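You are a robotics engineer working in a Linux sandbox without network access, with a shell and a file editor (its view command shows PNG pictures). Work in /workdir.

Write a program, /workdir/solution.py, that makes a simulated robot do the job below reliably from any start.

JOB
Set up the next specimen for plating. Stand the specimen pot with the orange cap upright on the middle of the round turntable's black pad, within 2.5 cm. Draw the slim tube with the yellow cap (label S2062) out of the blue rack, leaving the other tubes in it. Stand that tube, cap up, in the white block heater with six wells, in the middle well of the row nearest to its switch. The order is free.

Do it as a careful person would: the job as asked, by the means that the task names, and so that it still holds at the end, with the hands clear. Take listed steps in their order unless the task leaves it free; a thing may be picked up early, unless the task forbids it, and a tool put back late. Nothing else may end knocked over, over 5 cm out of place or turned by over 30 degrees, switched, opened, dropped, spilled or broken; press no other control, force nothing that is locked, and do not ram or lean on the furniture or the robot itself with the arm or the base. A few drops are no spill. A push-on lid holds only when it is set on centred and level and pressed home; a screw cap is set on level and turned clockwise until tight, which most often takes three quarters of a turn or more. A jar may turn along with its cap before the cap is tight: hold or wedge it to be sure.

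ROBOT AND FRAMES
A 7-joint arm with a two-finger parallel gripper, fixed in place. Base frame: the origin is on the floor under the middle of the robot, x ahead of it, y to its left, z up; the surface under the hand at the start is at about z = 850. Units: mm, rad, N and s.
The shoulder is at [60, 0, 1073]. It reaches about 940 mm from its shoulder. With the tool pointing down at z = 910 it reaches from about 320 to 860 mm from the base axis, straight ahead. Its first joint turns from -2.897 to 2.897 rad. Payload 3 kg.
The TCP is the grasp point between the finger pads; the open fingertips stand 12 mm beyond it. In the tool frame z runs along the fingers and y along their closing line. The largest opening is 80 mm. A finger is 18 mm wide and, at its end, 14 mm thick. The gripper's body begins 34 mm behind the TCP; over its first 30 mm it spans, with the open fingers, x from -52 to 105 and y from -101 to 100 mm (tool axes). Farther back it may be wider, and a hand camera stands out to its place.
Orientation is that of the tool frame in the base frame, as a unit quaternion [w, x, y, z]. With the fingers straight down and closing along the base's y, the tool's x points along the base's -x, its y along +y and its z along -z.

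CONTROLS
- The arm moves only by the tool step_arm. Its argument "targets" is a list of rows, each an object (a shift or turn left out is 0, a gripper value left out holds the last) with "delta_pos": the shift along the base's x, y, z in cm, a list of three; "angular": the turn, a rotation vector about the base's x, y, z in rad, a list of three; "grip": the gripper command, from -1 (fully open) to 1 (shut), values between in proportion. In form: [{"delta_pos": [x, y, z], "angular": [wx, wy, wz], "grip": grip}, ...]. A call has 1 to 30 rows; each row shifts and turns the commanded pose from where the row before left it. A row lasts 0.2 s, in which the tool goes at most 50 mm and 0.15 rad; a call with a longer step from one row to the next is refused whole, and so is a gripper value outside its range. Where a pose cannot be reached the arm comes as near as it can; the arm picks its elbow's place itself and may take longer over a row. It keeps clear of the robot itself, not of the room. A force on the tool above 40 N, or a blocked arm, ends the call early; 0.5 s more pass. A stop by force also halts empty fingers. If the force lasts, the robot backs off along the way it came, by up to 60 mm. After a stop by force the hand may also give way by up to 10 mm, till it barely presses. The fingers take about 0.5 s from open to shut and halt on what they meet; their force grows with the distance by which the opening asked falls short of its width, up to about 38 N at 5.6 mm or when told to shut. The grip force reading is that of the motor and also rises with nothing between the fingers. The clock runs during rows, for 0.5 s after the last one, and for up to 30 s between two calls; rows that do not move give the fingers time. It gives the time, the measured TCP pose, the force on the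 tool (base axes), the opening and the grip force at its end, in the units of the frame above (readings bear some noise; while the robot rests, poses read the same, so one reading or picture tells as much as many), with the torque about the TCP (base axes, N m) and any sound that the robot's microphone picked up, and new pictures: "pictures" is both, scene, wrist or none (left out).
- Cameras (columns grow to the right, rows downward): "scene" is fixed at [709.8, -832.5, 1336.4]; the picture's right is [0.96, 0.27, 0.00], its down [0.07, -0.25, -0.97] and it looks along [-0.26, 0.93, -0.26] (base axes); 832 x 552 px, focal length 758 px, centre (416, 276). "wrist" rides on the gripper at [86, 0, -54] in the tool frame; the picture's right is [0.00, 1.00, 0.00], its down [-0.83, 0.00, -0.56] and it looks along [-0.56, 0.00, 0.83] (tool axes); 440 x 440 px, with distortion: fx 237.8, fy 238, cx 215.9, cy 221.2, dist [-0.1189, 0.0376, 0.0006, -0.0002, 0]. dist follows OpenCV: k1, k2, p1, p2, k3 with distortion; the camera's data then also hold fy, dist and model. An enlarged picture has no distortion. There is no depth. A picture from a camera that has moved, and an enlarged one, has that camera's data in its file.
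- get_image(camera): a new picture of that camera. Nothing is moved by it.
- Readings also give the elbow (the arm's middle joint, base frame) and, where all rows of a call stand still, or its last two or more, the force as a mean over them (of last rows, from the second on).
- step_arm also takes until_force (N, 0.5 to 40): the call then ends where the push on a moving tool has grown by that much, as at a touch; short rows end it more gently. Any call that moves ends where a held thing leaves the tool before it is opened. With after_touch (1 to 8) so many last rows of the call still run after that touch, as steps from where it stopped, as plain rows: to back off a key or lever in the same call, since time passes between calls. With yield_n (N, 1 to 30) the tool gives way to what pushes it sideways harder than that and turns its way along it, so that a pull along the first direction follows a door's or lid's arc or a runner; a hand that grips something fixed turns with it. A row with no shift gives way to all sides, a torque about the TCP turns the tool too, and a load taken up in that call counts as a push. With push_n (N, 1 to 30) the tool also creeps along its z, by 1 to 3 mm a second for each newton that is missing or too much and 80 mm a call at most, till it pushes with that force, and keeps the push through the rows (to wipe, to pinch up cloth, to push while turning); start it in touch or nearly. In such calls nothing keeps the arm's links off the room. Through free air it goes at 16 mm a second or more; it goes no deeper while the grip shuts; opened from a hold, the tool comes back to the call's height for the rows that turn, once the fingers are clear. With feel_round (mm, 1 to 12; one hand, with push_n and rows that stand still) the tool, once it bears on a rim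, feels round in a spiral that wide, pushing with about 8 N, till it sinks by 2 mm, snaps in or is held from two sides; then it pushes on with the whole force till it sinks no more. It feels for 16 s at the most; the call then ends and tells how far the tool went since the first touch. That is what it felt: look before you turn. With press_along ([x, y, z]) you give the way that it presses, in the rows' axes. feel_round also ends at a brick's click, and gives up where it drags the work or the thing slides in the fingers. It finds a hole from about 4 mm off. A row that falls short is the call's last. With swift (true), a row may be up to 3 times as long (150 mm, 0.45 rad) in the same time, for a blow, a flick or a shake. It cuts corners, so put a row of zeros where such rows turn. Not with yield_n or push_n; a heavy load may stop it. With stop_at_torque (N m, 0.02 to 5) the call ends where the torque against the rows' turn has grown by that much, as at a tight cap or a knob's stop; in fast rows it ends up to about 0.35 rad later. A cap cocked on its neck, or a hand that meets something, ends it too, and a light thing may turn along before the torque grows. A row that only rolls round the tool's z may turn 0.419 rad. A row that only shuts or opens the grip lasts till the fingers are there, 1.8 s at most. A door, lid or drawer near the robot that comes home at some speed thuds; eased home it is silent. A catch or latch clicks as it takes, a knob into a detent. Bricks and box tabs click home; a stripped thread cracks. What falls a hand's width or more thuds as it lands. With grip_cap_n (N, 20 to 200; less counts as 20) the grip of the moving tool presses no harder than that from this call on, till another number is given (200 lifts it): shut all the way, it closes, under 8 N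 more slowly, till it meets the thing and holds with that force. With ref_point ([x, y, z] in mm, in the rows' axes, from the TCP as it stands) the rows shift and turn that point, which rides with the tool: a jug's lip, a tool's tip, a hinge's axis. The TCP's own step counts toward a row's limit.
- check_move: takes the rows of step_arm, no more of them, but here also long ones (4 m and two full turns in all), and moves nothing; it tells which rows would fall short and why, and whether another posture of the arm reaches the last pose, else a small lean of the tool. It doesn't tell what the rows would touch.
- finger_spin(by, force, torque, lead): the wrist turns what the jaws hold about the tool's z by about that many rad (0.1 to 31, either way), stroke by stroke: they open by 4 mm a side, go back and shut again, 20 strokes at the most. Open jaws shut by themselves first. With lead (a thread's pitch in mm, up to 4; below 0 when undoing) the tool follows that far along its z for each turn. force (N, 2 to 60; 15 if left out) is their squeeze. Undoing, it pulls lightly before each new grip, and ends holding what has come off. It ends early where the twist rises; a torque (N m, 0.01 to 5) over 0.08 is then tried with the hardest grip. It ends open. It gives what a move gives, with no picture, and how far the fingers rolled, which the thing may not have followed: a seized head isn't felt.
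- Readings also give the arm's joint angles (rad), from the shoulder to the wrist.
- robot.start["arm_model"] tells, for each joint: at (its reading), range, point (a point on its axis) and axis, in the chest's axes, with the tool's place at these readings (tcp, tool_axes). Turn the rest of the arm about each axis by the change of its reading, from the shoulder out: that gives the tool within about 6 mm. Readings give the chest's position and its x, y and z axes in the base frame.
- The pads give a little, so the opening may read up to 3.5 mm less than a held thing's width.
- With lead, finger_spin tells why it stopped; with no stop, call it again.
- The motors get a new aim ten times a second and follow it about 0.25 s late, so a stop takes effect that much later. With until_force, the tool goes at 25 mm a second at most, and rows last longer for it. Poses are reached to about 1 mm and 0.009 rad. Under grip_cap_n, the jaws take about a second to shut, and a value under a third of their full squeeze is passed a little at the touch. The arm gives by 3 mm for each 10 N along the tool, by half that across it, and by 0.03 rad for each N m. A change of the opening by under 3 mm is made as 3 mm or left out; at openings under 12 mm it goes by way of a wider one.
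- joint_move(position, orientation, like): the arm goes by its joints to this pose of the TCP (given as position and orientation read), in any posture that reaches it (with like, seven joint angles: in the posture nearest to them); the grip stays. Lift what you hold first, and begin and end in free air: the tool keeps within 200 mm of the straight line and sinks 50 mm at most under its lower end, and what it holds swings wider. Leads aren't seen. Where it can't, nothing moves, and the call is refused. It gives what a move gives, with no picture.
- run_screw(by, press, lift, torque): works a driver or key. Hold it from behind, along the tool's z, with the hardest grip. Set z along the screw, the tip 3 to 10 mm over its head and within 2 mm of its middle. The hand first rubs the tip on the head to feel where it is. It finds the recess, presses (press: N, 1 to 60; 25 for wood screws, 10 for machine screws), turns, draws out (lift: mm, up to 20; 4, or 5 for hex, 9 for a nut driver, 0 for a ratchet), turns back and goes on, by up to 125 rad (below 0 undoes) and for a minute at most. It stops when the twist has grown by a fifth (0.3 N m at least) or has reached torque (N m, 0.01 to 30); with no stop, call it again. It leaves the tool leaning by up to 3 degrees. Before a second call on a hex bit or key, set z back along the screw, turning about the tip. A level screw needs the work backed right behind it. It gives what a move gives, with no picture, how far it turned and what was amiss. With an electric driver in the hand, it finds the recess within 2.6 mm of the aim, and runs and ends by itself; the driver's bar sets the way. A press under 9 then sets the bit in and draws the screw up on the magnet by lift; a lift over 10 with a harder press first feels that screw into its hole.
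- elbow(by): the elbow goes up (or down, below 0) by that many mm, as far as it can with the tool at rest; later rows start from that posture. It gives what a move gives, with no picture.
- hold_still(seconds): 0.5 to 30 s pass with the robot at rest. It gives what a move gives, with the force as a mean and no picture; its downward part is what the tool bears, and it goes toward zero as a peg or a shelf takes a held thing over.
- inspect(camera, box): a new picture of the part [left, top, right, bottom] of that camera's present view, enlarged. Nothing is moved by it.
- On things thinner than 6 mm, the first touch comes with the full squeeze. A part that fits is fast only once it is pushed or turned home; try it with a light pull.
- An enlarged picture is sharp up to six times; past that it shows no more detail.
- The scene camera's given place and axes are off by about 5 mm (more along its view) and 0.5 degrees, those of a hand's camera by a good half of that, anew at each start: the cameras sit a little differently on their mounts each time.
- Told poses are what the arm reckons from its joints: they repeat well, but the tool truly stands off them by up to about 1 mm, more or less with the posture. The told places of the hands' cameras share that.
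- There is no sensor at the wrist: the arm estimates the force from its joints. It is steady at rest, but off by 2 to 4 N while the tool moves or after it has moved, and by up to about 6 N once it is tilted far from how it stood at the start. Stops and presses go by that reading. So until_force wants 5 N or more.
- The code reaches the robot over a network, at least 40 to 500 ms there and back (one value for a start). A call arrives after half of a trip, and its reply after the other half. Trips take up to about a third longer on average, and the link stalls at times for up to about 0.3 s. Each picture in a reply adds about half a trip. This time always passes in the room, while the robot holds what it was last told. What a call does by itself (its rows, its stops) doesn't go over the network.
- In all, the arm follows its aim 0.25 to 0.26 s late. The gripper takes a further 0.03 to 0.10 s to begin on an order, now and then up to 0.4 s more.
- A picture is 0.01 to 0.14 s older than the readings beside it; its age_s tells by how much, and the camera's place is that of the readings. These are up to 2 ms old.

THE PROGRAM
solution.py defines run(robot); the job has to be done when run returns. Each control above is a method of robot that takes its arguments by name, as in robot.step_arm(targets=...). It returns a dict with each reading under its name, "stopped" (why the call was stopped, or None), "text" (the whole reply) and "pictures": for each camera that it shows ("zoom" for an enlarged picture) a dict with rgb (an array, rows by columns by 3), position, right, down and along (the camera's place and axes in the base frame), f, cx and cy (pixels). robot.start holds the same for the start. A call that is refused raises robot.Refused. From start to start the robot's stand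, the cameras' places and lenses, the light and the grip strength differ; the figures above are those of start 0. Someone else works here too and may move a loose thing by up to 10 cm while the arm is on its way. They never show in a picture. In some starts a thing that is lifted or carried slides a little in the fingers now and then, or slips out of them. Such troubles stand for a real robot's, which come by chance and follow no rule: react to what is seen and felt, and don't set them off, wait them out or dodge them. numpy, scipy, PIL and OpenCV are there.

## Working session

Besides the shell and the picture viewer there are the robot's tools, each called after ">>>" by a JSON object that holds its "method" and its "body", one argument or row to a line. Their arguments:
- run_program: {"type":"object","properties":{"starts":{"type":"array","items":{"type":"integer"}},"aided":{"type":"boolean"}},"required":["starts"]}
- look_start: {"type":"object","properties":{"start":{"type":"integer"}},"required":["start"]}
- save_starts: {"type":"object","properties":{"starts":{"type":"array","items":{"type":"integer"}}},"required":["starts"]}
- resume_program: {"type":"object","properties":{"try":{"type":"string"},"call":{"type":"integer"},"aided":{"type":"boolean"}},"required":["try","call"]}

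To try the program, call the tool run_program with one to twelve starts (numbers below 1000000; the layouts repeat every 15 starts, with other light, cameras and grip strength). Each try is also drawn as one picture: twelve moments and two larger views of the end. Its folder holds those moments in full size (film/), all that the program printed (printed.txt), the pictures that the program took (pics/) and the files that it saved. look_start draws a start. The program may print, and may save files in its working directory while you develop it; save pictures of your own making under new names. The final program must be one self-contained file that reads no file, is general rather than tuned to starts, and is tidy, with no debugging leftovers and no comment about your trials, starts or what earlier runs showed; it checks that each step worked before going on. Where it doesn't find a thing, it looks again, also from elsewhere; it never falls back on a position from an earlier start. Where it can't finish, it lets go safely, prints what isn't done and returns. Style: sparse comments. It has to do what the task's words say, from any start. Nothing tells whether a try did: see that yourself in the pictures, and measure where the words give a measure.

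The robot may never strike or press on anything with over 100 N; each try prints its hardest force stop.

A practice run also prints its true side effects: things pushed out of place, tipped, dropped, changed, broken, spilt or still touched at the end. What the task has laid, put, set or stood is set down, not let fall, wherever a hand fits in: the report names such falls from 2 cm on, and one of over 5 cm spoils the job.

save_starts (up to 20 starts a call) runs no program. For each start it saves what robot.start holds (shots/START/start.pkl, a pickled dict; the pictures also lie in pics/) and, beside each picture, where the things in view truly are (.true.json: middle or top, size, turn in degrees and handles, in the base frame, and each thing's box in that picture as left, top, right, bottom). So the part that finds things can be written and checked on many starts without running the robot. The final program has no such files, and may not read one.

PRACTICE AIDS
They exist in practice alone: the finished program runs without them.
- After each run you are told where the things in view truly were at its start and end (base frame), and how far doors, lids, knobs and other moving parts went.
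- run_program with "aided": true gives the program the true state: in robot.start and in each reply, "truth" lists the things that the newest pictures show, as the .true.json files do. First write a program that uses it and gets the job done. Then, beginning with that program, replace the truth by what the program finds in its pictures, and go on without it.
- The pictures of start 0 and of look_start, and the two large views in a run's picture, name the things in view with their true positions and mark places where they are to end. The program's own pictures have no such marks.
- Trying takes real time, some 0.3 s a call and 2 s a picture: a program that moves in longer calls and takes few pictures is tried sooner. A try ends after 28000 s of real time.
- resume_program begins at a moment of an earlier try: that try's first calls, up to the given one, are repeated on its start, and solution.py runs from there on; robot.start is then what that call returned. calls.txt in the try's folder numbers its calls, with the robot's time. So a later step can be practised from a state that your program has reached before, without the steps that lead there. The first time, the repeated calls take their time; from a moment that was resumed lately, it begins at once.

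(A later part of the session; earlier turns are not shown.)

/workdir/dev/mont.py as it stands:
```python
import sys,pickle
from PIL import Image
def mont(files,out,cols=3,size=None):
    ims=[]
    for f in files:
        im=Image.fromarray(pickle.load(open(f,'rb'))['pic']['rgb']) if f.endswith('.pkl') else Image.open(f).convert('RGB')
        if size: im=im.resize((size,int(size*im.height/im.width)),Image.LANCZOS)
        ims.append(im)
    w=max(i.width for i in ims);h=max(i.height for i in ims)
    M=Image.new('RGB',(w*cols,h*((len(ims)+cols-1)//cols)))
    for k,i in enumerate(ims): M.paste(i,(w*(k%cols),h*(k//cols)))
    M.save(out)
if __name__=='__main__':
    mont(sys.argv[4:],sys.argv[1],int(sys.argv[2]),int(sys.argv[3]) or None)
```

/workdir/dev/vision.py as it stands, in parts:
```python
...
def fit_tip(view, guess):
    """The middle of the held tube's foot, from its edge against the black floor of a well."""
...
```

View /workdir/runs/007_start4/film.png

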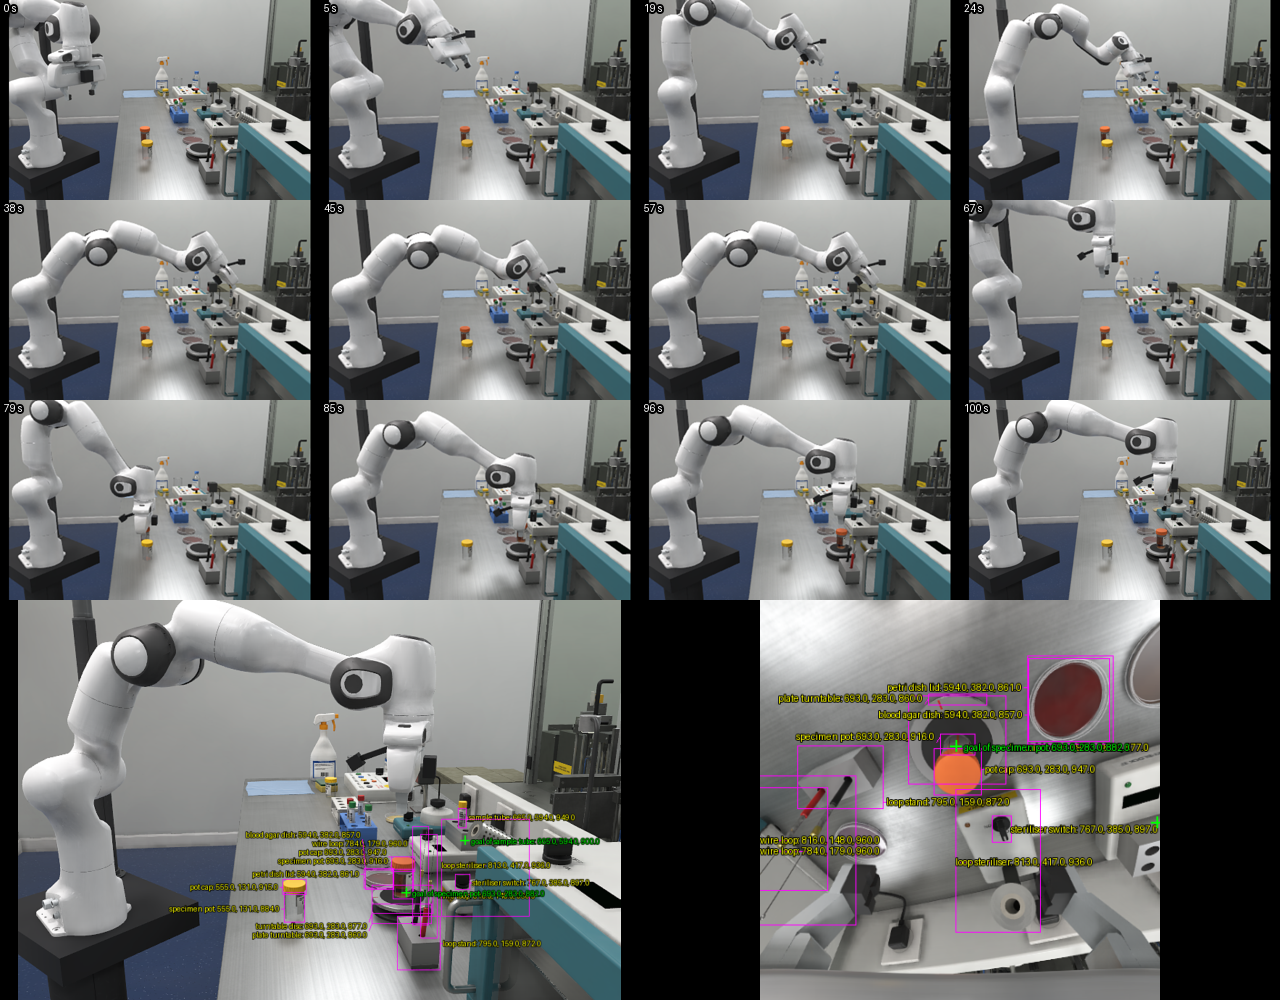

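>>> {"method": "run_program", "body": {
  "starts": [100,101,102,103,104,105,106,107,108,109,110,111]
}}

```text
start 100: the program ran to its end; ended at 121 s after 78 calls; force stops 0; side effects: none; picture: runs/008_start100/film.png
truly, at the start (base frame, mm): specimen pot middle [449.0, 166.0, 884.0], turned 135.0 degrees; turntable's pad top [693.0, 212.0, 882.0], turned 135.0 degrees; sample tube middle [364.0, 559.0, 903.0], turned -32.0 degrees; block heater's middle front well top [665.0, 523.0, 900.0], turned 135.0 degrees; tube cap middle [364.0, 508.0, 948.0], turned -54.0 degrees; tube cap middle [339.0, 534.0, 948.0], turned -65.0 degrees; tube cap middle [415.0, 508.0, 948.0], turned -21.0 degrees; tube cap middle [364.0, 559.0, 948.0], turned -32.0 degrees; sample tube middle [364.0, 508.0, 903.0], turned -54.0 degrees; tube cap middle [339.0, 585.0, 948.0], turned -43.0 degrees; sample tube middle [339.0, 534.0, 903.0], turned -65.0 degrees; sample tube middle [415.0, 508.0, 903.0], turned -21.0 degrees; pot cap middle [449.0, 166.0, 915.0], turned 135.0 degrees; blue tube rack middle [364.0, 534.0, 875.0], turned -45.0 degrees; sample tube middle [339.0, 585.0, 903.0], turned -43.0 degrees; petri dish lid middle [509.0, 389.0, 861.0], turned -20.0 degrees
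truly, at the end (base frame, mm): specimen pot middle [693.0, 212.0, 916.0], turned 127.0 degrees; turntable's pad top [693.0, 212.0, 882.0], turned 135.0 degrees; sample tube middle [665.0, 524.0, 949.0], turned 9.0 degrees; pot cap middle [693.0, 212.0, 947.0], turned 127.0 degrees; wire loop middle [784.0, 108.0, 960.0], turned 135.0 degrees; turntable disc middle [693.0, 212.0, 877.0], turned to -0.0 degrees (shut 0.0, open 360.0); plate turntable middle [693.0, 212.0, 860.0], turned -45.0 degrees; steriliser switch middle [767.0, 315.0, 897.0], turned to 0.0 degrees (shut 0.0, open 90.0); wire loop middle [816.0, 77.0, 960.0], turned 135.0 degrees; petri dish lid middle [594.0, 311.0, 861.0], turned -45.0 degrees; loop stand middle [795.0, 88.0, 872.0], turned -45.0 degrees; pot cap middle [555.0, 60.0, 915.0], turned 135.0 degrees; blood agar dish middle [594.0, 311.0, 857.0], turned -45.0 degrees; loop steriliser middle [813.0, 346.0, 936.0], turned -45.0 degrees; specimen pot middle [555.0, 60.0, 884.0], turned 135.0 degrees; petri dish lid middle [926.0, 134.0, 861.0], turned 5.0 degrees
truly, parts that move: block heater switch turns from 0 (shut) to 90 (open) degrees: 0 at the start, 0 to 0 on the way, 0 at the end; mixer cup slides from 0 (shut) to 4 (open) mm: -0 at the start, -0 to -0 on the way, -0 at the end; steriliser switch turns from 0 (shut) to 90 (open) degrees: 0 at the start, 0 to 0 on the way, 0 at the end; vortex mixer switch turns from 0 (shut) to 90 (open) degrees: 0 at the start, 0 to 0 on the way, 0 at the end; turntable disc turns from 0 (shut) to 360 (open) degrees: 0 at the start, 0 to 0 on the way, -0 at the end
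Done.

start 101: the program ran to its end; ended at 256 s after 155 calls; force stops 0; side effects: none; picture: runs/008_start101/film.png
truly, at the start (base frame, mm): specimen pot middle [449.0, 237.0, 884.0], turned 135.0 degrees; turntable's pad top [693.0, 283.0, 882.0], turned 135.0 degrees; sample tube middle [364.0, 630.0, 903.0], turned -32.0 degrees; block heater's middle front well top [665.0, 594.0, 900.0], turned 135.0 degrees; tube cap middle [339.0, 605.0, 948.0], turned -65.0 degrees; tube cap middle [364.0, 579.0, 948.0], turned -54.0 degrees; tube cap middle [364.0, 630.0, 948.0], turned -32.0 degrees; sample tube middle [339.0, 605.0, 903.0], turned -65.0 degrees; tube cap middle [339.0, 655.0, 948.0], turned -43.0 degrees; sample tube middle [364.0, 579.0, 903.0], turned -54.0 degrees; tube cap middle [415.0, 579.0, 948.0], turned -21.0 degrees; sample tube middle [339.0, 655.0, 903.0], turned -43.0 degrees; blue tube rack middle [364.0, 605.0, 875.0], turned -45.0 degrees; sample tube middle [415.0, 579.0, 903.0], turned -21.0 degrees; pot cap middle [449.0, 237.0, 915.0], turned 135.0 degrees; white tube rack middle [230.0, 739.0, 875.0], turned -45.0 degrees
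truly, at the end (base frame, mm): specimen pot middle [702.0, 258.0, 916.0], turned 132.0 degrees; turntable's pad top [693.0, 283.0, 882.0], turned 136.0 degrees; sample tube middle [665.0, 594.0, 949.0], turned 12.0 degrees; block heater's middle front well top [665.0, 594.0, 900.0], turned 135.0 degrees
truly, parts that move: block heater switch turns from 0 (shut) to 90 (open) degrees: 0 at the start, 0 to 0 on the way, 0 at the end; mixer cup slides from 0 (shut) to 4 (open) mm: -0 at the start, -0 to -0 on the way, -0 at the end; steriliser switch turns from 0 (shut) to 90 (open) degrees: 0 at the start, 0 to 0 on the way, 0 at the end; vortex mixer switch turns from 0 (shut) to 90 (open) degrees: 0 at the start, 0 to 0 on the way, 0 at the end; turntable disc turns from 0 (shut) to 360 (open) degrees: 0 at the start, 0 to 0.9 on the way, 0.9 at the end
the pot on the turntable: the pot is not where it was seen
the pot on the turntable: the thing did not stay where it was set
the pot on the turntable: the pot is not where it was seen
the pot on the turntable: the pot was not found
the pot on the turntable: the pot was not found
Not done: the pot on the turntable

start 102: the program ran to its end; ended at 114 s after 79 calls; force stops 0; side effects: none; picture: runs/008_start102/film.png
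truly, at the start (base frame, mm): specimen pot middle [378.0, 166.0, 884.0], turned 135.0 degrees; turntable's pad top [622.0, 212.0, 882.0], turned 135.0 degrees; sample tube middle [293.0, 559.0, 903.0], turned -32.0 degrees; block heater's middle front well top [594.0, 523.0, 900.0], turned 135.0 degrees; tube cap middle [268.0, 534.0, 948.0], turned -65.0 degrees; tube cap middle [268.0, 585.0, 948.0], turned -43.0 degrees; tube cap middle [293.0, 508.0, 948.0], turned -54.0 degrees; tube cap middle [293.0, 559.0, 948.0], turned -32.0 degrees; sample tube middle [268.0, 534.0, 903.0], turned -65.0 degrees; sample tube middle [268.0, 585.0, 903.0], turned -43.0 degrees; tube cap middle [344.0, 508.0, 948.0], turned -21.0 degrees; sample tube middle [293.0, 508.0, 903.0], turned -54.0 degrees; white tube rack middle [159.0, 668.0, 875.0], turned -45.0 degrees; blue tube rack middle [293.0, 534.0, 875.0], turned -45.0 degrees; sample tube middle [344.0, 508.0, 903.0], turned -21.0 degrees; vortex mixer switch middle [386.0, 643.0, 901.0], turned to 0.0 degrees (shut 0.0, open 90.0)
truly, at the end (base frame, mm): specimen pot middle [623.0, 211.0, 916.0], turned 129.0 degrees; turntable's pad top [622.0, 212.0, 882.0], turned 135.0 degrees; sample tube middle [594.0, 524.0, 949.0], turned 13.0 degrees; block heater's middle front well top [594.0, 523.0, 900.0], turned 135.0 degrees; pot cap middle [623.0, 211.0, 947.0], turned 129.0 degrees; wire loop middle [714.0, 108.0, 960.0], turned 135.0 degrees; turntable disc middle [622.0, 212.0, 877.0], turned to 0.0 degrees (shut 0.0, open 360.0); plate turntable middle [622.0, 212.0, 860.0], turned -45.0 degrees; steriliser switch middle [697.0, 315.0, 897.0], turned to 0.0 degrees (shut 0.0, open 90.0); wire loop middle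 [745.0, 77.0, 960.0], turned 135.0 degrees; petri dish lid middle [523.0, 311.0, 861.0], turned -45.0 degrees; loop stand middle [725.0, 88.0, 872.0], turned -45.0 degrees; pot cap middle [484.0, 60.0, 915.0], turned 135.0 degrees; blood agar dish middle [523.0, 311.0, 857.0], turned -45.0 degrees; loop steriliser middle [742.0, 346.0, 936.0], turned -45.0 degrees; specimen pot middle [484.0, 60.0, 884.0], turned 135.0 degrees
truly, parts that move: vortex mixer switch turns from 0 (shut) to 90 (open) degrees: 0 at the start, 0 to 0 on the way, 0 at the end; block heater switch turns from 0 (shut) to 90 (open) degrees: 0 at the start, 0 to 0 on the way, 0 at the end; mixer cup slides from 0 (shut) to 4 (open) mm: -0 at the start, -0 to -0 on the way, -0 at the end; steriliser switch turns from 0 (shut) to 90 (open) degrees: 0 at the start, 0 to 0 on the way, 0 at the end; turntable disc turns from 0 (shut) to 360 (open) degrees: 0 at the start, 0 to 0 on the way, 0 at the end
Done.

start 103: the program ran to its end; ended at 109 s after 74 calls; force stops 0; side effects: none; picture: runs/008_start103/film.png
truly, at the start (base frame, mm): specimen pot middle [484.0, 131.0, 884.0], turned 135.0 degrees; turntable's pad top [728.0, 177.0, 882.0], turned 135.0 degrees; sample tube middle [400.0, 524.0, 903.0], turned -32.0 degrees; block heater's middle front well top [700.0, 488.0, 900.0], turned 135.0 degrees; tube cap middle [400.0, 473.0, 948.0], turned -54.0 degrees; tube cap middle [374.0, 499.0, 948.0], turned -65.0 degrees; tube cap middle [400.0, 524.0, 948.0], turned -32.0 degrees; tube cap middle [450.0, 473.0, 948.0], turned -21.0 degrees; tube cap middle [374.0, 549.0, 948.0], turned -43.0 degrees; sample tube middle [400.0, 473.0, 903.0],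 turned -54.0 degrees; sample tube middle [374.0, 499.0, 903.0], turned -65.0 degrees; sample tube middle [450.0, 473.0, 903.0], turned -21.0 degrees; sample tube middle [374.0, 549.0, 903.0], turned -43.0 degrees; blue tube rack middle [400.0, 499.0, 875.0], turned -45.0 degrees; pot cap middle [484.0, 131.0, 915.0], turned 135.0 degrees; white tube rack middle [265.0, 633.0, 875.0], turned -45.0 degrees
truly, at the end (base frame, mm): specimen pot middle [729.0, 177.0, 916.0], turned 132.0 degrees; turntable's pad top [728.0, 177.0, 882.0], turned 134.0 degrees; sample tube middle [700.0, 488.0, 949.0], turned 6.0 degrees; pot cap middle [729.0, 177.0, 947.0], turned 132.0 degrees; wire loop middle [820.0, 73.0, 960.0], turned 135.0 degrees; turntable disc middle [728.0, 177.0, 877.0], turned to -0.5 degrees (shut 0.0, open 360.0); plate turntable middle [728.0, 177.0, 860.0], turned -45.0 degrees; steriliser switch middle [803.0, 279.0, 897.0], turned to 0.0 degrees (shut 0.0, open 90.0); wire loop middle [851.0, 42.0, 960.0], turned 135.0 degrees; petri dish lid middle [629.0, 276.0, 861.0], turned -45.0 degrees; loop stand middle [831.0, 53.0, 872.0], turned -45.0 degrees; pot cap middle [590.0, 25.0, 915.0], turned 135.0 degrees; blood agar dish middle [629.0, 276.0, 857.0], turned -45.0 degrees; loop steriliser middle [849.0, 311.0, 936.0], turned -45.0 degrees; specimen pot middle [590.0, 25.0, 884.0], turned 135.0 degrees; tube cap middle [700.0, 488.0, 994.0], turned 6.0 degrees
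truly, parts that move: block heater switch turns from 0 (shut) to 90 (open) degrees: 0 at the start, 0 to 0 on the way, 0 at the end; mixer cup slides from 0 (shut) to 4 (open) mm: -0 at the start, -0 to -0 on the way, -0 at the end; vortex mixer switch turns from 0 (shut) to 90 (open) degrees: 0 at the start, 0 to 0 on the way, 0 at the end; steriliser switch turns from 0 (shut) to 90 (open) degrees: 0 at the start, 0 to 0 on the way, 0 at the end; turntable disc turns from 0 (shut) to 360 (open) degrees: 0 at the start, -0.5 to 0 on the way, -0.5 at the end
Done.

start 104: the program ran to its end; ended at 92 s after 72 calls; force stops 0; side effects: none; picture: runs/008_start104/film.png
truly, at the start (base frame, mm): specimen pot middle [414.0, 131.0, 884.0], turned 135.0 degrees; turntable's pad top [658.0, 177.0, 882.0], turned 135.0 degrees; sample tube middle [329.0, 524.0, 903.0], turned -32.0 degrees; block heater's middle front well top [629.0, 488.0, 900.0], turned 135.0 degrees; pot cap middle [414.0, 131.0, 915.0], turned 135.0 degrees; pot cap middle [520.0, 25.0, 915.0], turned 135.0 degrees; specimen pot middle [520.0, 25.0, 884.0], turned 135.0 degrees; petri dish lid middle [559.0, 276.0, 861.0], turned -45.0 degrees; blood agar dish middle [559.0, 276.0, 857.0], turned -45.0 degrees; petri dish lid middle [474.0, 354.0, 861.0], turned -20.0 degrees; turntable disc middle [658.0, 177.0, 877.0], turned to 0.0 degrees (shut 0.0, open 360.0); chocolate agar dish middle [474.0, 354.0, 857.0], turned -20.0 degrees; plate turntable middle [658.0, 177.0, 860.0], turned -45.0 degrees; wire loop middle [749.0, 73.0, 960.0], turned 135.0 degrees; tube cap middle [380.0, 473.0, 948.0], turned -21.0 degrees; tube cap middle [329.0, 473.0, 948.0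], turned -54.0 degrees
truly, at the end (base frame, mm): specimen pot middle [657.0, 177.0, 916.0], turned 131.0 degrees; turntable's pad top [658.0, 177.0, 882.0], turned 135.0 degrees; sample tube middle [629.0, 488.0, 949.0], turned 12.0 degrees; block heater's middle front well top [629.0, 488.0, 900.0], turned 135.0 degrees; pot cap middle [657.0, 177.0, 947.0], turned 131.0 degrees; wire loop middle [749.0, 73.0, 960.0], turned 135.0 degrees; turntable disc middle [658.0, 177.0, 877.0], turned to 0.4 degrees (shut 0.0, open 360.0); plate turntable middle [658.0, 177.0, 860.0], turned -45.0 degrees; steriliser switch middle [732.0, 279.0, 897.0], turned to 0.0 degrees (shut 0.0, open 90.0); wire loop middle [780.0, 42.0, 960.0], turned 135.0 degrees; petri dish lid middle [559.0, 276.0, 861.0], turned -45.0 degrees; loop stand middle [760.0, 53.0, 872.0], turned -45.0 degrees; pot cap middle [520.0, 25.0, 915.0], turned 135.0 degrees; blood agar dish middle [559.0, 276.0, 857.0], turned -45.0 degrees; loop steriliser middle [778.0, 311.0, 936.0], turned -45.0 degrees; specimen pot middle [520.0, 25.0, 884.0], turned 135.0 degrees
truly, parts that move: turntable disc turns from 0 (shut) to 360 (open) degrees: 0 at the start, 0 to 0.4 on the way, 0.4 at the end; steriliser switch turns from 0 (shut) to 90 (open) degrees: 0 at the start, 0 to 0 on the way, 0 at the end; block heater switch turns from 0 (shut) to 90 (open) degrees: 0 at the start, 0 to 0 on the way, 0 at the end; mixer cup slides from 0 (shut) to 4 (open) mm: -0 at the start, -0 to -0 on the way, -0 at the end; vortex mixer switch turns from 0 (shut) to 90 (open) degrees: 0 at the start, 0 to 0 on the way, 0 at the end
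Done.

start 105: the program ran to its end; ended at 90 s after 72 calls; force stops 0; side effects: none; picture: runs/008_start105/film.png
truly, at the start (base frame, mm): specimen pot middle [414.0, 131.0, 884.0], turned 135.0 degrees; turntable's pad top [658.0, 177.0, 882.0], turned 135.0 degrees; sample tube middle [329.0, 524.0, 903.0], turned -32.0 degrees; block heater's middle front well top [629.0, 488.0, 900.0], turned 135.0 degrees; pot cap middle [414.0, 131.0, 915.0], turned 135.0 degrees; pot cap middle [520.0, 25.0, 915.0], turned 135.0 degrees; specimen pot middle [520.0, 25.0, 884.0], turned 135.0 degrees; wire loop middle [749.0, 73.0, 960.0], turned 135.0 degrees; turntable disc middle [658.0, 177.0, 877.0], turned to 0.0 degrees (shut 0.0, open 360.0); petri dish lid middle [559.0, 276.0, 861.0], turned -45.0 degrees; plate turntable middle [658.0, 177.0, 860.0], turned -45.0 degrees; wire loop middle [780.0, 42.0, 960.0], turned 135.0 degrees; blood agar dish middle [559.0, 276.0, 857.0], turned -45.0 degrees; petri dish lid middle [474.0, 354.0, 861.0], turned -20.0 degrees
truly, at the end (base frame, mm): specimen pot middle [658.0, 176.0, 916.0], turned 131.0 degrees; turntable's pad top [658.0, 177.0, 882.0], turned 134.0 degrees; sample tube middle [629.0, 488.0, 949.0], turned 10.0 degrees; block heater's middle front well top [629.0, 488.0, 900.0], turned 135.0 degrees; pot cap middle [658.0, 176.0, 947.0], turned 131.0 degrees; wire loop middle [749.0, 73.0, 960.0], turned 135.0 degrees; turntable disc middle [658.0, 177.0, 877.0], turned to -0.9 degrees (shut 0.0, open 360.0); plate turntable middle [658.0, 177.0, 860.0], turned -45.0 degrees; steriliser switch middle [732.0, 279.0, 897.0], turned to 0.0 degrees (shut 0.0, open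 90.0); wire loop middle [780.0, 42.0, 960.0], turned 135.0 degrees; petri dish lid middle [559.0, 276.0, 861.0], turned -45.0 degrees; loop stand middle [760.0, 53.0, 872.0], turned -45.0 degrees; pot cap middle [520.0, 25.0, 915.0], turned 135.0 degrees; blood agar dish middle [559.0, 276.0, 857.0], turned -45.0 degrees; loop steriliser middle [778.0, 311.0, 936.0], turned -45.0 degrees; specimen pot middle [520.0, 25.0, 884.0], turned 135.0 degrees
truly, parts that move: turntable disc turns from 0 (shut) to 360 (open) degrees: 0 at the start, -0.9 to 0 on the way, -0.9 at the end; steriliser switch turns from 0 (shut) to 90 (open) degrees: 0 at the start, 0 to 0 on the way, 0 at the end; block heater switch turns from 0 (shut) to 90 (open) degrees: 0 at the start, 0 to 0 on the way, 0 at the end; mixer cup slides from 0 (shut) to 4 (open) mm: -0 at the start, -0 to -0 on the way, -0 at the end; vortex mixer switch turns from 0 (shut) to 90 (open) degrees: 0 at the start, 0 to 0 on the way, 0 at the end
Done.

start 106: the program ran to its end; ended at 103 s after 77 calls; force stops 0; side effects: none; picture: runs/008_start106/film.png
truly, at the start (base frame, mm): specimen pot middle [484.0, 272.0, 884.0], turned 135.0 degrees; turntable's pad top [728.0, 318.0, 882.0], turned 135.0 degrees; sample tube middle [400.0, 665.0, 903.0], turned -32.0 degrees; block heater's middle front well top [700.0, 629.0, 900.0], turned 135.0 degrees; tube cap middle [374.0, 640.0, 948.0], turned -65.0 degrees; tube cap middle [400.0, 614.0, 948.0], turned -54.0 degrees; tube cap middle [400.0, 665.0, 948.0], turned -32.0 degrees; tube cap middle [374.0, 691.0, 948.0], turned -43.0 degrees; tube cap middle [450.0, 614.0, 948.0], turned -21.0 degrees; sample tube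 middle [374.0, 640.0, 903.0], turned -65.0 degrees; sample tube middle [400.0, 614.0, 903.0], turned -54.0 degrees; sample tube middle [374.0, 691.0, 903.0], turned -43.0 degrees; sample tube middle [450.0, 614.0, 903.0], turned -21.0 degrees; blue tube rack middle [400.0, 640.0, 875.0], turned -45.0 degrees; white tube rack middle [265.0, 774.0, 875.0], turned -45.0 degrees
truly, at the end (base frame, mm): specimen pot middle [729.0, 318.0, 916.0], turned 129.0 degrees; turntable's pad top [728.0, 318.0, 882.0], turned 135.0 degrees; block heater's middle front well top [700.0, 629.0, 900.0], turned 135.0 degrees; pot cap middle [729.0, 318.0, 947.0], turned 129.0 degrees; wire loop middle [820.0, 215.0, 960.0], turned 135.0 degrees; turntable disc middle [728.0, 318.0, 877.0], turned to 0.0 degrees (shut 0.0, open 360.0); plate turntable middle [728.0, 318.0, 860.0], turned -45.0 degrees; steriliser switch middle [803.0, 421.0, 897.0], turned to 0.0 degrees (shut 0.0, open 90.0); wire loop middle [851.0, 183.0, 960.0], turned 135.0 degrees; petri dish lid middle [629.0, 417.0, 861.0], turned -45.0 degrees; loop stand middle [831.0, 194.0, 872.0], turned -45.0 degrees; pot cap middle [590.0, 166.0, 915.0], turned 135.0 degrees; loop steriliser middle [849.0, 453.0, 936.0], turned -45.0 degrees; blood agar dish middle [629.0, 417.0, 857.0], turned -45.0 degrees; specimen pot middle [590.0, 166.0, 884.0], turned 135.0 degrees; petri dish lid middle [962.0, 240.0, 861.0], turned 5.0 degrees
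truly, parts that move: block heater switch turns from 0 (shut) to 90 (open) degrees: 0 at the start, 0 to 0 on the way, 0 at the end; mixer cup slides from 0 (shut) to 4 (open) mm: -0 at the start, -0 to -0 on the way, -0 at the end; steriliser switch turns from 0 (shut) to 90 (open) degrees: 0 at the start, 0 to 0 on the way, 0 at the end; vortex mixer switch turns from 0 (shut) to 90 (open) degrees: 0 at the start, 0 to 0 on the way, 0 at the end; turntable disc turns from 0 (shut) to 360 (open) degrees: 0 at the start, 0 to 0 on the way, 0 at the end
Done.

start 107: the program ran to its end; ended at 107 s after 82 calls; force stops 0; side effects: none; picture: runs/008_start107/film.png
truly, at the start (base frame, mm): specimen pot middle [520.0, 237.0, 884.0], turned 135.0 degrees; turntable's pad top [764.0, 283.0, 882.0], turned 135.0 degrees; sample tube middle [435.0, 630.0, 903.0], turned -32.0 degrees; pot cap middle [626.0, 131.0, 915.0], turned 135.0 degrees; specimen pot middle [626.0, 131.0, 884.0], turned 135.0 degrees; pot cap middle [520.0, 237.0, 915.0], turned 135.0 degrees
truly, at the end (base frame, mm): specimen pot middle [764.0, 283.0, 916.0], turned 130.0 degrees; turntable's pad top [764.0, 283.0, 882.0], turned 135.0 degrees; sample tube middle [736.0, 594.0, 949.0], turned 10.0 degrees; pot cap middle [764.0, 283.0, 947.0], turned 130.0 degrees; wire loop middle [855.0, 179.0, 960.0], turned 135.0 degrees; turntable disc middle [764.0, 283.0, 877.0], turned to 0.1 degrees (shut 0.0, open 360.0); plate turntable middle [764.0, 283.0, 860.0], turned -45.0 degrees; steriliser switch middle [838.0, 385.0, 897.0], turned to 0.0 degrees (shut 0.0, open 90.0); wire loop middle [886.0, 148.0, 960.0], turned 135.0 degrees; petri dish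 lid middle [665.0, 382.0, 861.0], turned -45.0 degrees; loop stand middle [866.0, 159.0, 872.0], turned -45.0 degrees; pot cap middle [626.0, 131.0, 915.0], turned 135.0 degrees; blood agar dish middle [665.0, 382.0, 857.0], turned -45.0 degrees; loop steriliser middle [884.0, 417.0, 936.0], turned -45.0 degrees; specimen pot middle [626.0, 131.0, 884.0], turned 135.0 degrees; petri dish lid middle [997.0, 205.0, 861.0], turned 5.0 degrees
truly, parts that move: turntable disc turns from 0 (shut) to 360 (open) degrees: 0 at the start, 0 to 0.1 on the way, 0.1 at the end; vortex mixer switch turns from 0 (shut) to 90 (open) degrees: 0 at the start, 0 to 0 on the way, 0 at the end; block heater switch turns from 0 (shut) to 90 (open) degrees: 0 at the start, 0 to 0 on the way, 0 at the end; mixer cup slides from 0 (shut) to 4 (open) mm: -0 at the start, -0 to -0 on the way, -0 at the end; steriliser switch turns from 0 (shut) to 90 (open) degrees: 0 at the start, 0 to 0 on the way, 0 at the end
Done.

start 108: the program ran to its end; ended at 117 s after 82 calls; force stops 0; side effects: none; picture: runs/008_start108/film.png
truly, at the start (base frame, mm): specimen pot middle [449.0, 166.0, 884.0], turned 135.0 degrees; turntable's pad top [693.0, 212.0, 882.0], turned 135.0 degrees; sample tube middle [364.0, 559.0, 903.0], turned -32.0 degrees; block heater's middle front well top [665.0, 523.0, 900.0], turned 135.0 degrees; tube cap middle [364.0, 508.0, 948.0], turned -54.0 degrees; tube cap middle [339.0, 534.0, 948.0], turned -65.0 degrees; tube cap middle [364.0, 559.0, 948.0], turned -32.0 degrees; tube cap middle [415.0, 508.0, 948.0], turned -21.0 degrees; tube cap middle [339.0, 585.0, 948.0], turned -43.0 degrees; sample tube middle [364.0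, 508.0, 903.0], turned -54.0 degrees; sample tube middle [339.0, 534.0, 903.0], turned -65.0 degrees; sample tube middle [415.0, 508.0, 903.0], turned -21.0 degrees; sample tube middle [339.0, 585.0, 903.0], turned -43.0 degrees; blue tube rack middle [364.0, 534.0, 875.0], turned -45.0 degrees; white tube rack middle [230.0, 668.0, 875.0], turned -45.0 degrees; vortex mixer switch middle [457.0, 643.0, 901.0], turned to 0.0 degrees (shut 0.0, open 90.0)
truly, at the end (base frame, mm): specimen pot middle [693.0, 212.0, 916.0], turned 130.0 degrees; turntable's pad top [693.0, 212.0, 882.0], turned 134.0 degrees; sample tube middle [665.0, 524.0, 949.0], turned 9.0 degrees; block heater's middle front well top [665.0, 523.0, 900.0], turned 135.0 degrees; pot cap middle [693.0, 212.0, 947.0], turned 130.0 degrees; wire loop middle [784.0, 108.0, 960.0], turned 135.0 degrees; turntable disc middle [693.0, 212.0, 877.0], turned to -0.5 degrees (shut 0.0, open 360.0); plate turntable middle [693.0, 212.0, 860.0], turned -45.0 degrees; steriliser switch middle [767.0, 315.0, 897.0], turned to 0.0 degrees (shut 0.0, open 90.0); wire loop middle [816.0, 77.0, 960.0], turned 135.0 degrees; petri dish lid middle [594.0, 311.0, 861.0], turned -45.0 degrees; loop stand middle [795.0, 88.0, 872.0], turned -45.0 degrees; pot cap middle [555.0, 60.0, 915.0], turned 135.0 degrees; blood agar dish middle [594.0, 311.0, 857.0], turned -45.0 degrees; loop steriliser middle [813.0, 346.0, 936.0], turned -45.0 degrees; specimen pot middle [555.0, 60.0, 884.0], turned 135.0 degrees
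truly, parts that move: vortex mixer switch turns from 0 (shut) to 90 (open) degrees: 0 at the start, 0 to 0 on the way, 0 at the end; block heater switch turns from 0 (shut) to 90 (open) degrees: 0 at the start, 0 to 0 on the way, 0 at the end; mixer cup slides from 0 (shut) to 4 (open) mm: -0 at the start, -0 to -0 on the way, -0 at the end; steriliser switch turns from 0 (shut) to 90 (open) degrees: 0 at the start, 0 to 0 on the way, 0 at the end; turntable disc turns from 0 (shut) to 360 (open) degrees: 0 at the start, -0.5 to 0 on the way, -0.5 at the end
Done.

start 109: the program ran to its end; ended at 81 s after 70 calls; force stops 0; side effects: none; picture: runs/008_start109/film.png
truly, at the start (base frame, mm): specimen pot middle [449.0, 237.0, 884.0], turned 135.0 degrees; turntable's pad top [693.0, 283.0, 882.0], turned 135.0 degrees; sample tube middle [364.0, 630.0, 903.0], turned -32.0 degrees; block heater's middle front well top [665.0, 594.0, 900.0], turned 135.0 degrees; pot cap middle [449.0, 237.0, 915.0], turned 135.0 degrees; tube cap middle [415.0, 579.0, 948.0], turned -21.0 degrees; tube cap middle [364.0, 579.0, 948.0], turned -54.0 degrees; pot cap middle [555.0, 131.0, 915.0], turned 135.0 degrees; petri dish lid middle [509.0, 460.0, 861.0], turned -20.0 degrees; petri dish lid middle [594.0, 382.0, 861.0], turned -45.0 degrees; tube cap middle [339.0, 605.0, 948.0], turned -65.0 degrees; chocolate agar dish middle [509.0, 460.0, 857.0], turned -20.0 degrees; sample tube middle [415.0, 579.0, 903.0], turned -21.0 degrees; blood agar dish middle [594.0, 382.0, 857.0], turned -45.0 degrees; sample tube middle [364.0, 579.0, 903.0], turned -54.0 degrees; tube cap middle [364.0, 630.0, 948.0], turned -32.0 degrees
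truly, at the end (base frame, mm): specimen pot middle [693.0, 283.0, 916.0], turned 128.0 degrees; turntable's pad top [693.0, 283.0, 882.0], turned 135.0 degrees; sample tube middle [665.0, 594.0, 949.0], turned 12.0 degrees; block heater's middle front well top [665.0, 594.0, 900.0], turned 135.0 degrees; pot cap middle [693.0, 283.0, 947.0], turned 128.0 degrees; wire loop middle [784.0, 179.0, 960.0], turned 135.0 degrees; turntable disc middle [693.0, 283.0, 877.0], turned to 0.2 degrees (shut 0.0, open 360.0); plate turntable middle [693.0, 283.0, 860.0], turned -45.0 degrees; steriliser switch middle [767.0, 385.0, 897.0], turned to 0.0 degrees (shut 0.0, open 90.0); wire loop middle [816.0, 148.0, 960.0], turned 135.0 degrees; petri dish lid middle [594.0, 382.0, 861.0], turned -45.0 degrees; pot cap middle [555.0, 131.0, 915.0], turned 135.0 degrees; loop stand middle [795.0, 159.0, 872.0], turned -45.0 degrees; blood agar dish middle [594.0, 382.0, 857.0], turned -45.0 degrees; loop steriliser middle [813.0, 417.0, 936.0], turned -45.0 degrees; specimen pot middle [555.0, 131.0, 884.0], turned 135.0 degrees
truly, parts that move: block heater switch turns from 0 (shut) to 90 (open) degrees: 0 at the start, 0 to 0 on the way, 0 at the end; mixer cup slides from 0 (shut) to 4 (open) mm: -0 at the start, -0 to -0 on the way, -0 at the end; steriliser switch turns from 0 (shut) to 90 (open) degrees: 0 at the start, 0 to 0 on the way, 0 at the end; vortex mixer switch turns from 0 (shut) to 90 (open) degrees: 0 at the start, 0 to 0 on the way, 0 at the end; turntable disc turns from 0 (shut) to 360 (open) degrees: 0 at the start, 0 to 0.2 on the way, 0.2 at the end
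Done.

start 110: the program ran to its end; ended at 114 s after 75 calls; force stops 0; side effects: none; picture: runs/008_start110/film.png
truly, at the start (base frame, mm): specimen pot middle [378.0, 166.0, 884.0], turned 135.0 degrees; turntable's pad top [622.0, 212.0, 882.0], turned 135.0 degrees; sample tube middle [293.0, 559.0, 903.0], turned -32.0 degrees; block heater's middle front well top [594.0, 523.0, 900.0], turned 135.0 degrees; tube cap middle [293.0, 508.0, 948.0], turned -54.0 degrees; tube cap middle [268.0, 534.0, 948.0], turned -65.0 degrees; tube cap middle [344.0, 508.0, 948.0], turned -21.0 degrees; tube cap middle [293.0, 559.0, 948.0], turned -32.0 degrees; tube cap middle [268.0, 585.0, 948.0], turned -43.0 degrees; sample tube middle [293.0, 508.0, 903.0], turned -54.0 degrees; sample tube middle [268.0, 534.0, 903.0], turned -65.0 degrees; sample tube middle [344.0, 508.0, 903.0], turned -21.0 degrees; sample tube middle [268.0, 585.0, 903.0], turned -43.0 degrees; blue tube rack middle [293.0, 534.0, 875.0], turned -45.0 degrees; petri dish lid middle [438.0, 389.0, 861.0], turned -20.0 degrees; chocolate agar dish middle [438.0, 389.0, 857.0], turned -20.0 degrees
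truly, at the end (base frame, mm): specimen pot middle [622.0, 213.0, 916.0], turned 129.0 degrees; turntable's pad top [622.0, 212.0, 882.0], turned 135.0 degrees; sample tube middle [595.0, 524.0, 949.0], turned 13.0 degrees; block heater's middle front well top [594.0, 523.0, 900.0], turned 135.0 degrees; pot cap middle [622.0, 213.0, 947.0], turned 129.0 degrees; wire loop middle [714.0, 108.0, 960.0], turned 135.0 degrees; turntable disc middle [622.0, 212.0, 877.0], turned to 0.0 degrees (shut 0.0, open 360.0); plate turntable middle [622.0, 212.0, 860.0], turned -45.0 degrees; steriliser switch middle [697.0, 315.0, 897.0], turned to 0.0 degrees (shut 0.0, open 90.0); wire loop middle [745.0, 77.0, 960.0], turned 135.0 degrees; petri dish lid middle [523.0, 311.0, 861.0], turned -45.0 degrees; loop stand middle [725.0, 88.0, 872.0], turned -45.0 degrees; pot cap middle [484.0, 60.0, 915.0], turned 135.0 degrees; blood agar dish middle [523.0, 311.0, 857.0], turned -45.0 degrees; loop steriliser middle [742.0, 346.0, 936.0], turned -45.0 degrees; specimen pot middle [484.0, 60.0, 884.0], turned 135.0 degrees
truly, parts that move: vortex mixer switch turns from 0 (shut) to 90 (open) degrees: 0 at the start, 0 to 0 on the way, 0 at the end; block heater switch turns from 0 (shut) to 90 (open) degrees: 0 at the start, 0 to 0 on the way, 0 at the end; mixer cup slides from 0 (shut) to 4 (open) mm: -0 at the start, -0 to -0 on the way, -0 at the end; steriliser switch turns from 0 (shut) to 90 (open) degrees: 0 at the start, 0 to 0 on the way, 0 at the end; turntable disc turns from 0 (shut) to 360 (open) degrees: 0 at the start, 0 to 0 on the way, 0 at the end
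Done.

start 111: the program ran to its end; ended at 88 s after 76 calls; force stops 0; side effects: none; picture: runs/008_start111/film.png
truly, at the start (base frame, mm): specimen pot middle [484.0, 131.0, 884.0], turned 135.0 degrees; turntable's pad top [728.0, 177.0, 882.0], turned 135.0 degrees; sample tube middle [400.0, 524.0, 903.0], turned -32.0 degrees; block heater's middle front well top [700.0, 488.0, 900.0], turned 135.0 degrees; tube cap middle [400.0, 473.0, 948.0], turned -54.0 degrees; tube cap middle [374.0, 499.0, 948.0], turned -65.0 degrees; tube cap middle [450.0, 473.0, 948.0], turned -21.0 degrees; tube cap middle [400.0, 524.0, 948.0], turned -32.0 degrees; tube cap middle [374.0, 549.0, 948.0], turned -43.0 degrees; sample tube middle [400.0, 473.0, 903.0], turned -54.0 degrees; sample tube middle [374.0, 499.0, 903.0], turned -65.0 degrees; sample tube middle [450.0, 473.0, 903.0], turned -21.0 degrees; sample tube middle [374.0, 549.0, 903.0], turned -43.0 degrees; blue tube rack middle [400.0, 499.0, 875.0], turned -45.0 degrees; pot cap middle [484.0, 131.0, 915.0], turned 135.0 degrees; petri dish lid middle [544.0, 354.0, 861.0], turned -20.0 degrees
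truly, at the end (base frame, mm): specimen pot middle [729.0, 177.0, 916.0], turned 133.0 degrees; turntable's pad top [728.0, 177.0, 882.0], turned 135.0 degrees; sample tube middle [700.0, 488.0, 949.0], turned 4.0 degrees; block heater's middle front well top [700.0, 488.0, 900.0], turned 135.0 degrees; pot cap middle [729.0, 177.0, 947.0], turned 133.0 degrees; wire loop middle [820.0, 73.0, 960.0], turned 135.0 degrees; turntable disc middle [728.0, 177.0, 877.0], turned to -0.3 degrees (shut 0.0, open 360.0); plate turntable middle [728.0, 177.0, 860.0], turned -45.0 degrees; steriliser switch middle [803.0, 279.0, 897.0], turned to 0.0 degrees (shut 0.0, open 90.0); wire loop middle [851.0, 42.0, 960.0], turned 135.0 degrees; petri dish lid middle [629.0, 276.0, 861.0], turned -45.0 degrees; loop stand middle [831.0, 53.0, 872.0], turned -45.0 degrees; pot cap middle [590.0, 25.0, 915.0], turned 135.0 degrees; blood agar dish middle [629.0, 276.0, 857.0], turned -45.0 degrees; loop steriliser middle [849.0, 311.0, 936.0], turned -45.0 degrees; specimen pot middle [590.0, 25.0, 884.0], turned 135.0 degrees
truly, parts that move: block heater switch turns from 0 (shut) to 90 (open) degrees: 0 at the start, 0 to 0 on the way, 0 at the end; mixer cup slides from 0 (shut) to 4 (open) mm: -0 at the start, -0 to -0 on the way, -0 at the end; vortex mixer switch turns from 0 (shut) to 90 (open) degrees: 0 at the start, 0 to 0 on the way, 0 at the end; steriliser switch turns from 0 (shut) to 90 (open) degrees: 0 at the start, 0 to 0 on the way, 0 at the end; turntable disc turns from 0 (shut) to 360 (open) degrees: 0 at the start, -0.3 to 0 on the way, -0.3 at the end
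Done.
```

```bash
cd /workdir; grep -n "PRINT" runs/008_start101/log.txt; awk '/grip -1.00/{f=1} f' runs/008_start101/log.txt | grep -v "^  view" | sed 's/ q=.*\] / /; s/,20.7,13.0//' | cut -c1-150 | sed -n '6,62p'; grep -h -m1 -o "STOP.*" runs/008_start101/log.txt; for s in 100 102 103 104 105 106 107 108 109 110 111; do echo -n "$s: "; grep -h "STOP" runs/008_start$s/log.txt | sed 's/.* p=\[[^,]*,[^,]*, \([^]]*\)\].*/\1/' | tr '\n' ' '; grep -c "fit_tip.*None" runs/008_start$s/log.txt; done
```

```text
101:PRINT the pot on the turntable: the pot is not where it was seen
140:PRINT the pot on the turntable: the thing did not stay where it was set
155:PRINT the pot on the turntable: the pot is not where it was seen
204:PRINT the pot on the turntable: the pot was not found
255:PRINT the pot on the turntable: the pot was not found
257:PRINT Not done: the pot on the turntable
76.2 joint_move n=0  p=[449.9, 238.9, 1150.0] F=[0.0, -1.1, -1.0] op=79.8/0.1   
77.7 step_arm n=2 grip -0.60 p=[449.9, 238.9, 1150.0] F=[-0.2, -1.2, -1.0] op=64.0/0.2   
79.1 step_arm n=3  p=[450.5, 239.1, 1052.3] F=[-0.9, -0.7, -0.6] op=64.0/0.0   
    caps [<view 21>,orange,921.5,0.0,0.7] -> [[448.8 236.2 921.5]]
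    caps [<view 21>,yellow,921.5] -> [[554.4 130.2 921.5]]
    clearest_azimuth [[448.8 236.2 893. ],[211.3 201.3 221.3 191.3 231.3 181.3 241.3 171.3 251.3 161.3 261.3 151.3 271.3 141.3 281.3 131.3 291.3 121.3
81.0 step_arm n=2  p=[448.2, 236.0, 992.1] F=[-1.2, -1.2, -0.3] op=64.0/0.1   
    caps [<view 22>,orange,921.5,0.0,0.7] -> [[448.7 236.4 921.5]]
83.0 step_arm n=3  p=[448.1, 236.3, 941.1] F=[-0.8, -0.9, -0.1] op=64.0/0.1   
    caps [<view 23>,orange,921.5,0.0,0.7] -> []
PRINT the pot on the turntable: the pot is not where it was seen
85.6 step_arm n=6  p=[447.8, 236.1, 1070.0] F=[-1.2, -1.0, -1.3] op=64.0/0.0   
86.8 step_arm n=2 grip -1.00 p=[448.0, 236.3, 1070.1] F=[-0.8, -1.5, -1.0] op=79.8/0.0   
92.0 joint_move n=0  p=[659.9, 268.5, 1154.6] F=[-3.9, 0.7, 1.0] op=79.8/0.0   
    fit_pad [<view 24>,[695.1 285.8 882. ],0.7] -> [694.1 283.6 882. ]
    find_pad [<view 24>] -> [694.1 283.6 882. ]
    caps [<view 25>,orange,953.5,0.0,0.5] -> [[471.1 242.3 953.5]]
98.4 joint_move n=0  p=[448.7, 236.6, 1150.4] F=[-0.1, -0.9, -1.3] op=79.8/0.0   
99.9 step_arm n=2 grip -0.60 p=[448.8, 236.5, 1150.3] F=[0.0, -0.9, -1.4] op=64.0/0.1   
101.3 step_arm n=3  p=[448.5, 236.4, 1051.9] F=[-1.0, -1.1, 0.1] op=64.0/0.0   
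    caps [<view 26>,orange,921.5,0.0,0.7] -> [[448.7 236.2 921.5]]
    caps [<view 26>,yellow,921.5] -> [[553.9 130.3 921.5]]
    clearest_azimuth [[448.7 236.2 893. ],[211.3 201.3 221.3 191.3 231.3 181.3 241.3 171.3 251.3 161.3 261.3 151.3 271.3 141.3 281.3 131.3 291.3 121.3
103.2 step_arm n=2  p=[449.1, 236.2, 992.0] F=[-1.5, -1.2, -0.2] op=64.0/0.1   
    caps [<view 27>,orange,921.5,0.0,0.7] -> [[448.8 236.2 921.5]]
105.2 step_arm n=3  p=[448.1, 236.4, 941.0] F=[-0.9, -0.8, -0.5] op=64.0/0.1   
    caps [<view 28>,orange,921.5,0.0,0.7] -> [[449.4 236.3 921.5]]
106.8 step_arm n=1  p=[448.7, 235.7, 941.4] F=[-1.1, -0.6, -1.3] op=64.0/0.1   
109.6 step_arm n=10  p=[449.3, 236.3, 893.4] F=[-1.0, -1.8, -0.4] op=64.0/0.0   
111.5 step_arm n=2 grip 1.00 p=[449.3, 236.3, 893.4] F=[-1.1, -1.9, -0.6] op=33.6/41.2   
113.4 step_arm n=5  p=[448.6, 235.8, 985.5] F=[-0.7, -0.3, -2.9] op=33.6/40.8   
116.0 step_arm n=9  p=[694.4, 283.8, 985.8] F=[-1.4, 0.2, -1.7] op=33.2/39.4   
    fit_pad [<view 29>,[694.1 283.6 882. ],0.5] -> [692.8 282.4 882. ]
118.0 step_arm n=3  p=[692.2, 282.3, 949.8] F=[-0.2, -0.7, -0.4] op=33.2/40.0   
    fit_pad [<view 30>,[692.8 282.4 882. ],0.5] -> [692.8 282.6 882. ]
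119.5 step_arm n=1  p=[691.8, 282.6, 950.1] F=[0.6, -1.3, -1.3] op=33.2/39.4   
122.6 step_arm n=16  p=[692.4, 282.9, 934.3] F=[-1.2, -1.1, 0.2] op=33.2/39.8 STOP stopped in row 11: the force on the tool changed by as much as was 
124.1 step_arm n=2 grip -0.19 p=[692.5, 282.8, 934.3] F=[-1.0, -1.2, -0.1] op=47.2/0.0   
125.5 step_arm n=2 grip -0.44 p=[692.4, 282.8, 934.3] F=[-1.1, -1.2, 0.0] op=57.4/0.1   
126.8 step_arm n=2  p=[692.1, 282.7, 942.1] F=[-0.7, -1.6, -3.4] op=57.4/0.1   
    caps [<view 31>,orange,953.5,0.0,0.5] -> []
PRINT the pot on the turntable: the thing did not stay where it was set
129.4 step_arm n=6  p=[691.9, 282.7, 1069.8] F=[-0.2, -1.3, -1.4] op=57.4/0.1   
131.2 step_arm n=2 grip -1.00 p=[691.9, 282.8, 1069.8] F=[-0.3, -1.3, -1.2] op=80.1/0.1   
136.5 joint_move n=0  p=[658.3, 267.1, 1154.8] F=[-0.9, -0.1, -0.9] op=80.1/0.1   
    fit_pad [<view 32>,[627. 61.8 882. ],0.7] -> None
    fit_pad [<view 32>,[693. 286.8 882. ],0.7] -> [694.4 283.8 882. ]
    find_pad [<view 32>] -> [694.4 283.8 882. ]
    caps [<view 33>,orange,953.5,0.0,0.5] -> [[703.5 258.6 953.5]]
142.9 joint_move n=0  p=[449.2, 236.2, 1150.5] F=[-0.8, -1.3, -1.4] op=80.1/0.1   
144.4 step_arm n=2 grip -0.60 p=[449.3, 236.3, 1150.4] F=[-0.7, -1.5, -1.6] op=64.0/0.0   
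145.8 step_arm n=3  p=[449.6, 236.4, 1051.5] F=[-0.5, -0.5, 0.8] op=64.0/0.1   
    caps [<view 34>,orange,921.5,0.0,0.7] -> []
PRINT the pot on the turntable: the pot is not where it was seen
147.4 step_arm n=1  p=[449.8, 236.6, 1070.2] F=[-0.3, 0.0, -2.1] op=64.0/0.1   
148.8 step_arm n=2 grip -1.00 p=[449.4, 236.3, 1070.4] F=[-0.6, 0.0, -2.0] op=80.1/0.2   
154.0 joint_move n=0  p=[660.2, 268.5, 1155.1] F=[-3.0, -0.2, -0.3] op=80.1/0.1   
STOP stopped in row 9: the force on the tool changed by as much as was asked; the commanded pose now lies on the row's line, as far along as the tool got  
100: 998.8 935.5 0
102: 998.2 925.3 0
103: 997.8 924.6 0
104: 998.0 925.0 0
105: 998.4 924.3 0
106: 998.0 925.5 0
107: 997.7 925.8 0
108: 997.9 925.0 0
109: 998.0 925.0 0
110: 997.2 924.5 0
111: 997.8 926.0 0
```

```bash
cd /workdir; python3 dev/mont.py v/a.png 4 0 runs/008_start101/v0{23,28,29,30,31,33}.pkl $(ls runs/008_start100/v*.pkl | tail -3 | head -2); for s in 100 101 102 103 104 105 106 107 108 109 110 111; do echo "$s: $(grep -h "held_cap" runs/008_start$s/log.txt | tail -1 | cut -c1-100)"; done
```

```text
100:     held_cap [<view 16>,[ 666.9 525.1 1051.2]] -> [ 666.9 525.1 1051.6]
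101:     held_cap [<view 16>,[ 665.5 594.5 1049.6]] -> [ 665.5 594.5 1050.8]
102:     held_cap [<view 17>,[ 593.4 524.4 1049.2]] -> [ 593.5 524.3 1049.6]
103:     held_cap [<view 14>,[ 701.4 488.7 1048.5]] -> [ 701.4 488.7 1050.1]
104:     held_cap [<view 15>,[ 630.3 488.9 1049.4]] -> [ 630.4 488.9 1050.5]
105:     held_cap [<view 15>,[ 629.8 488. 1049.2]] -> [ 629.8 487.9 1049. ]
106:     held_cap [<view 17>,[ 699.4 629.2 1051.2]] -> [ 699.5 629.2 1050.4]
107:     held_cap [<view 20>,[ 736.4 593.8 1050.9]] -> [ 736.4 593.8 1050.3]
108:     held_cap [<view 19>,[ 663.6 523.5 1051. ]] -> [ 663.6 523.6 1049.4]
109:     held_cap [<view 14>,[ 665.4 594.6 1053. ]] -> [ 665.4 594.6 1051.2]
110:     held_cap [<view 17>,[ 595.3 522.7 1050.4]] -> [ 595.3 522.7 1050.7]
111:     held_cap [<view 15>,[ 701.7 488.2 1050.2]] -> [ 701.8 488.2 1050.4]
```

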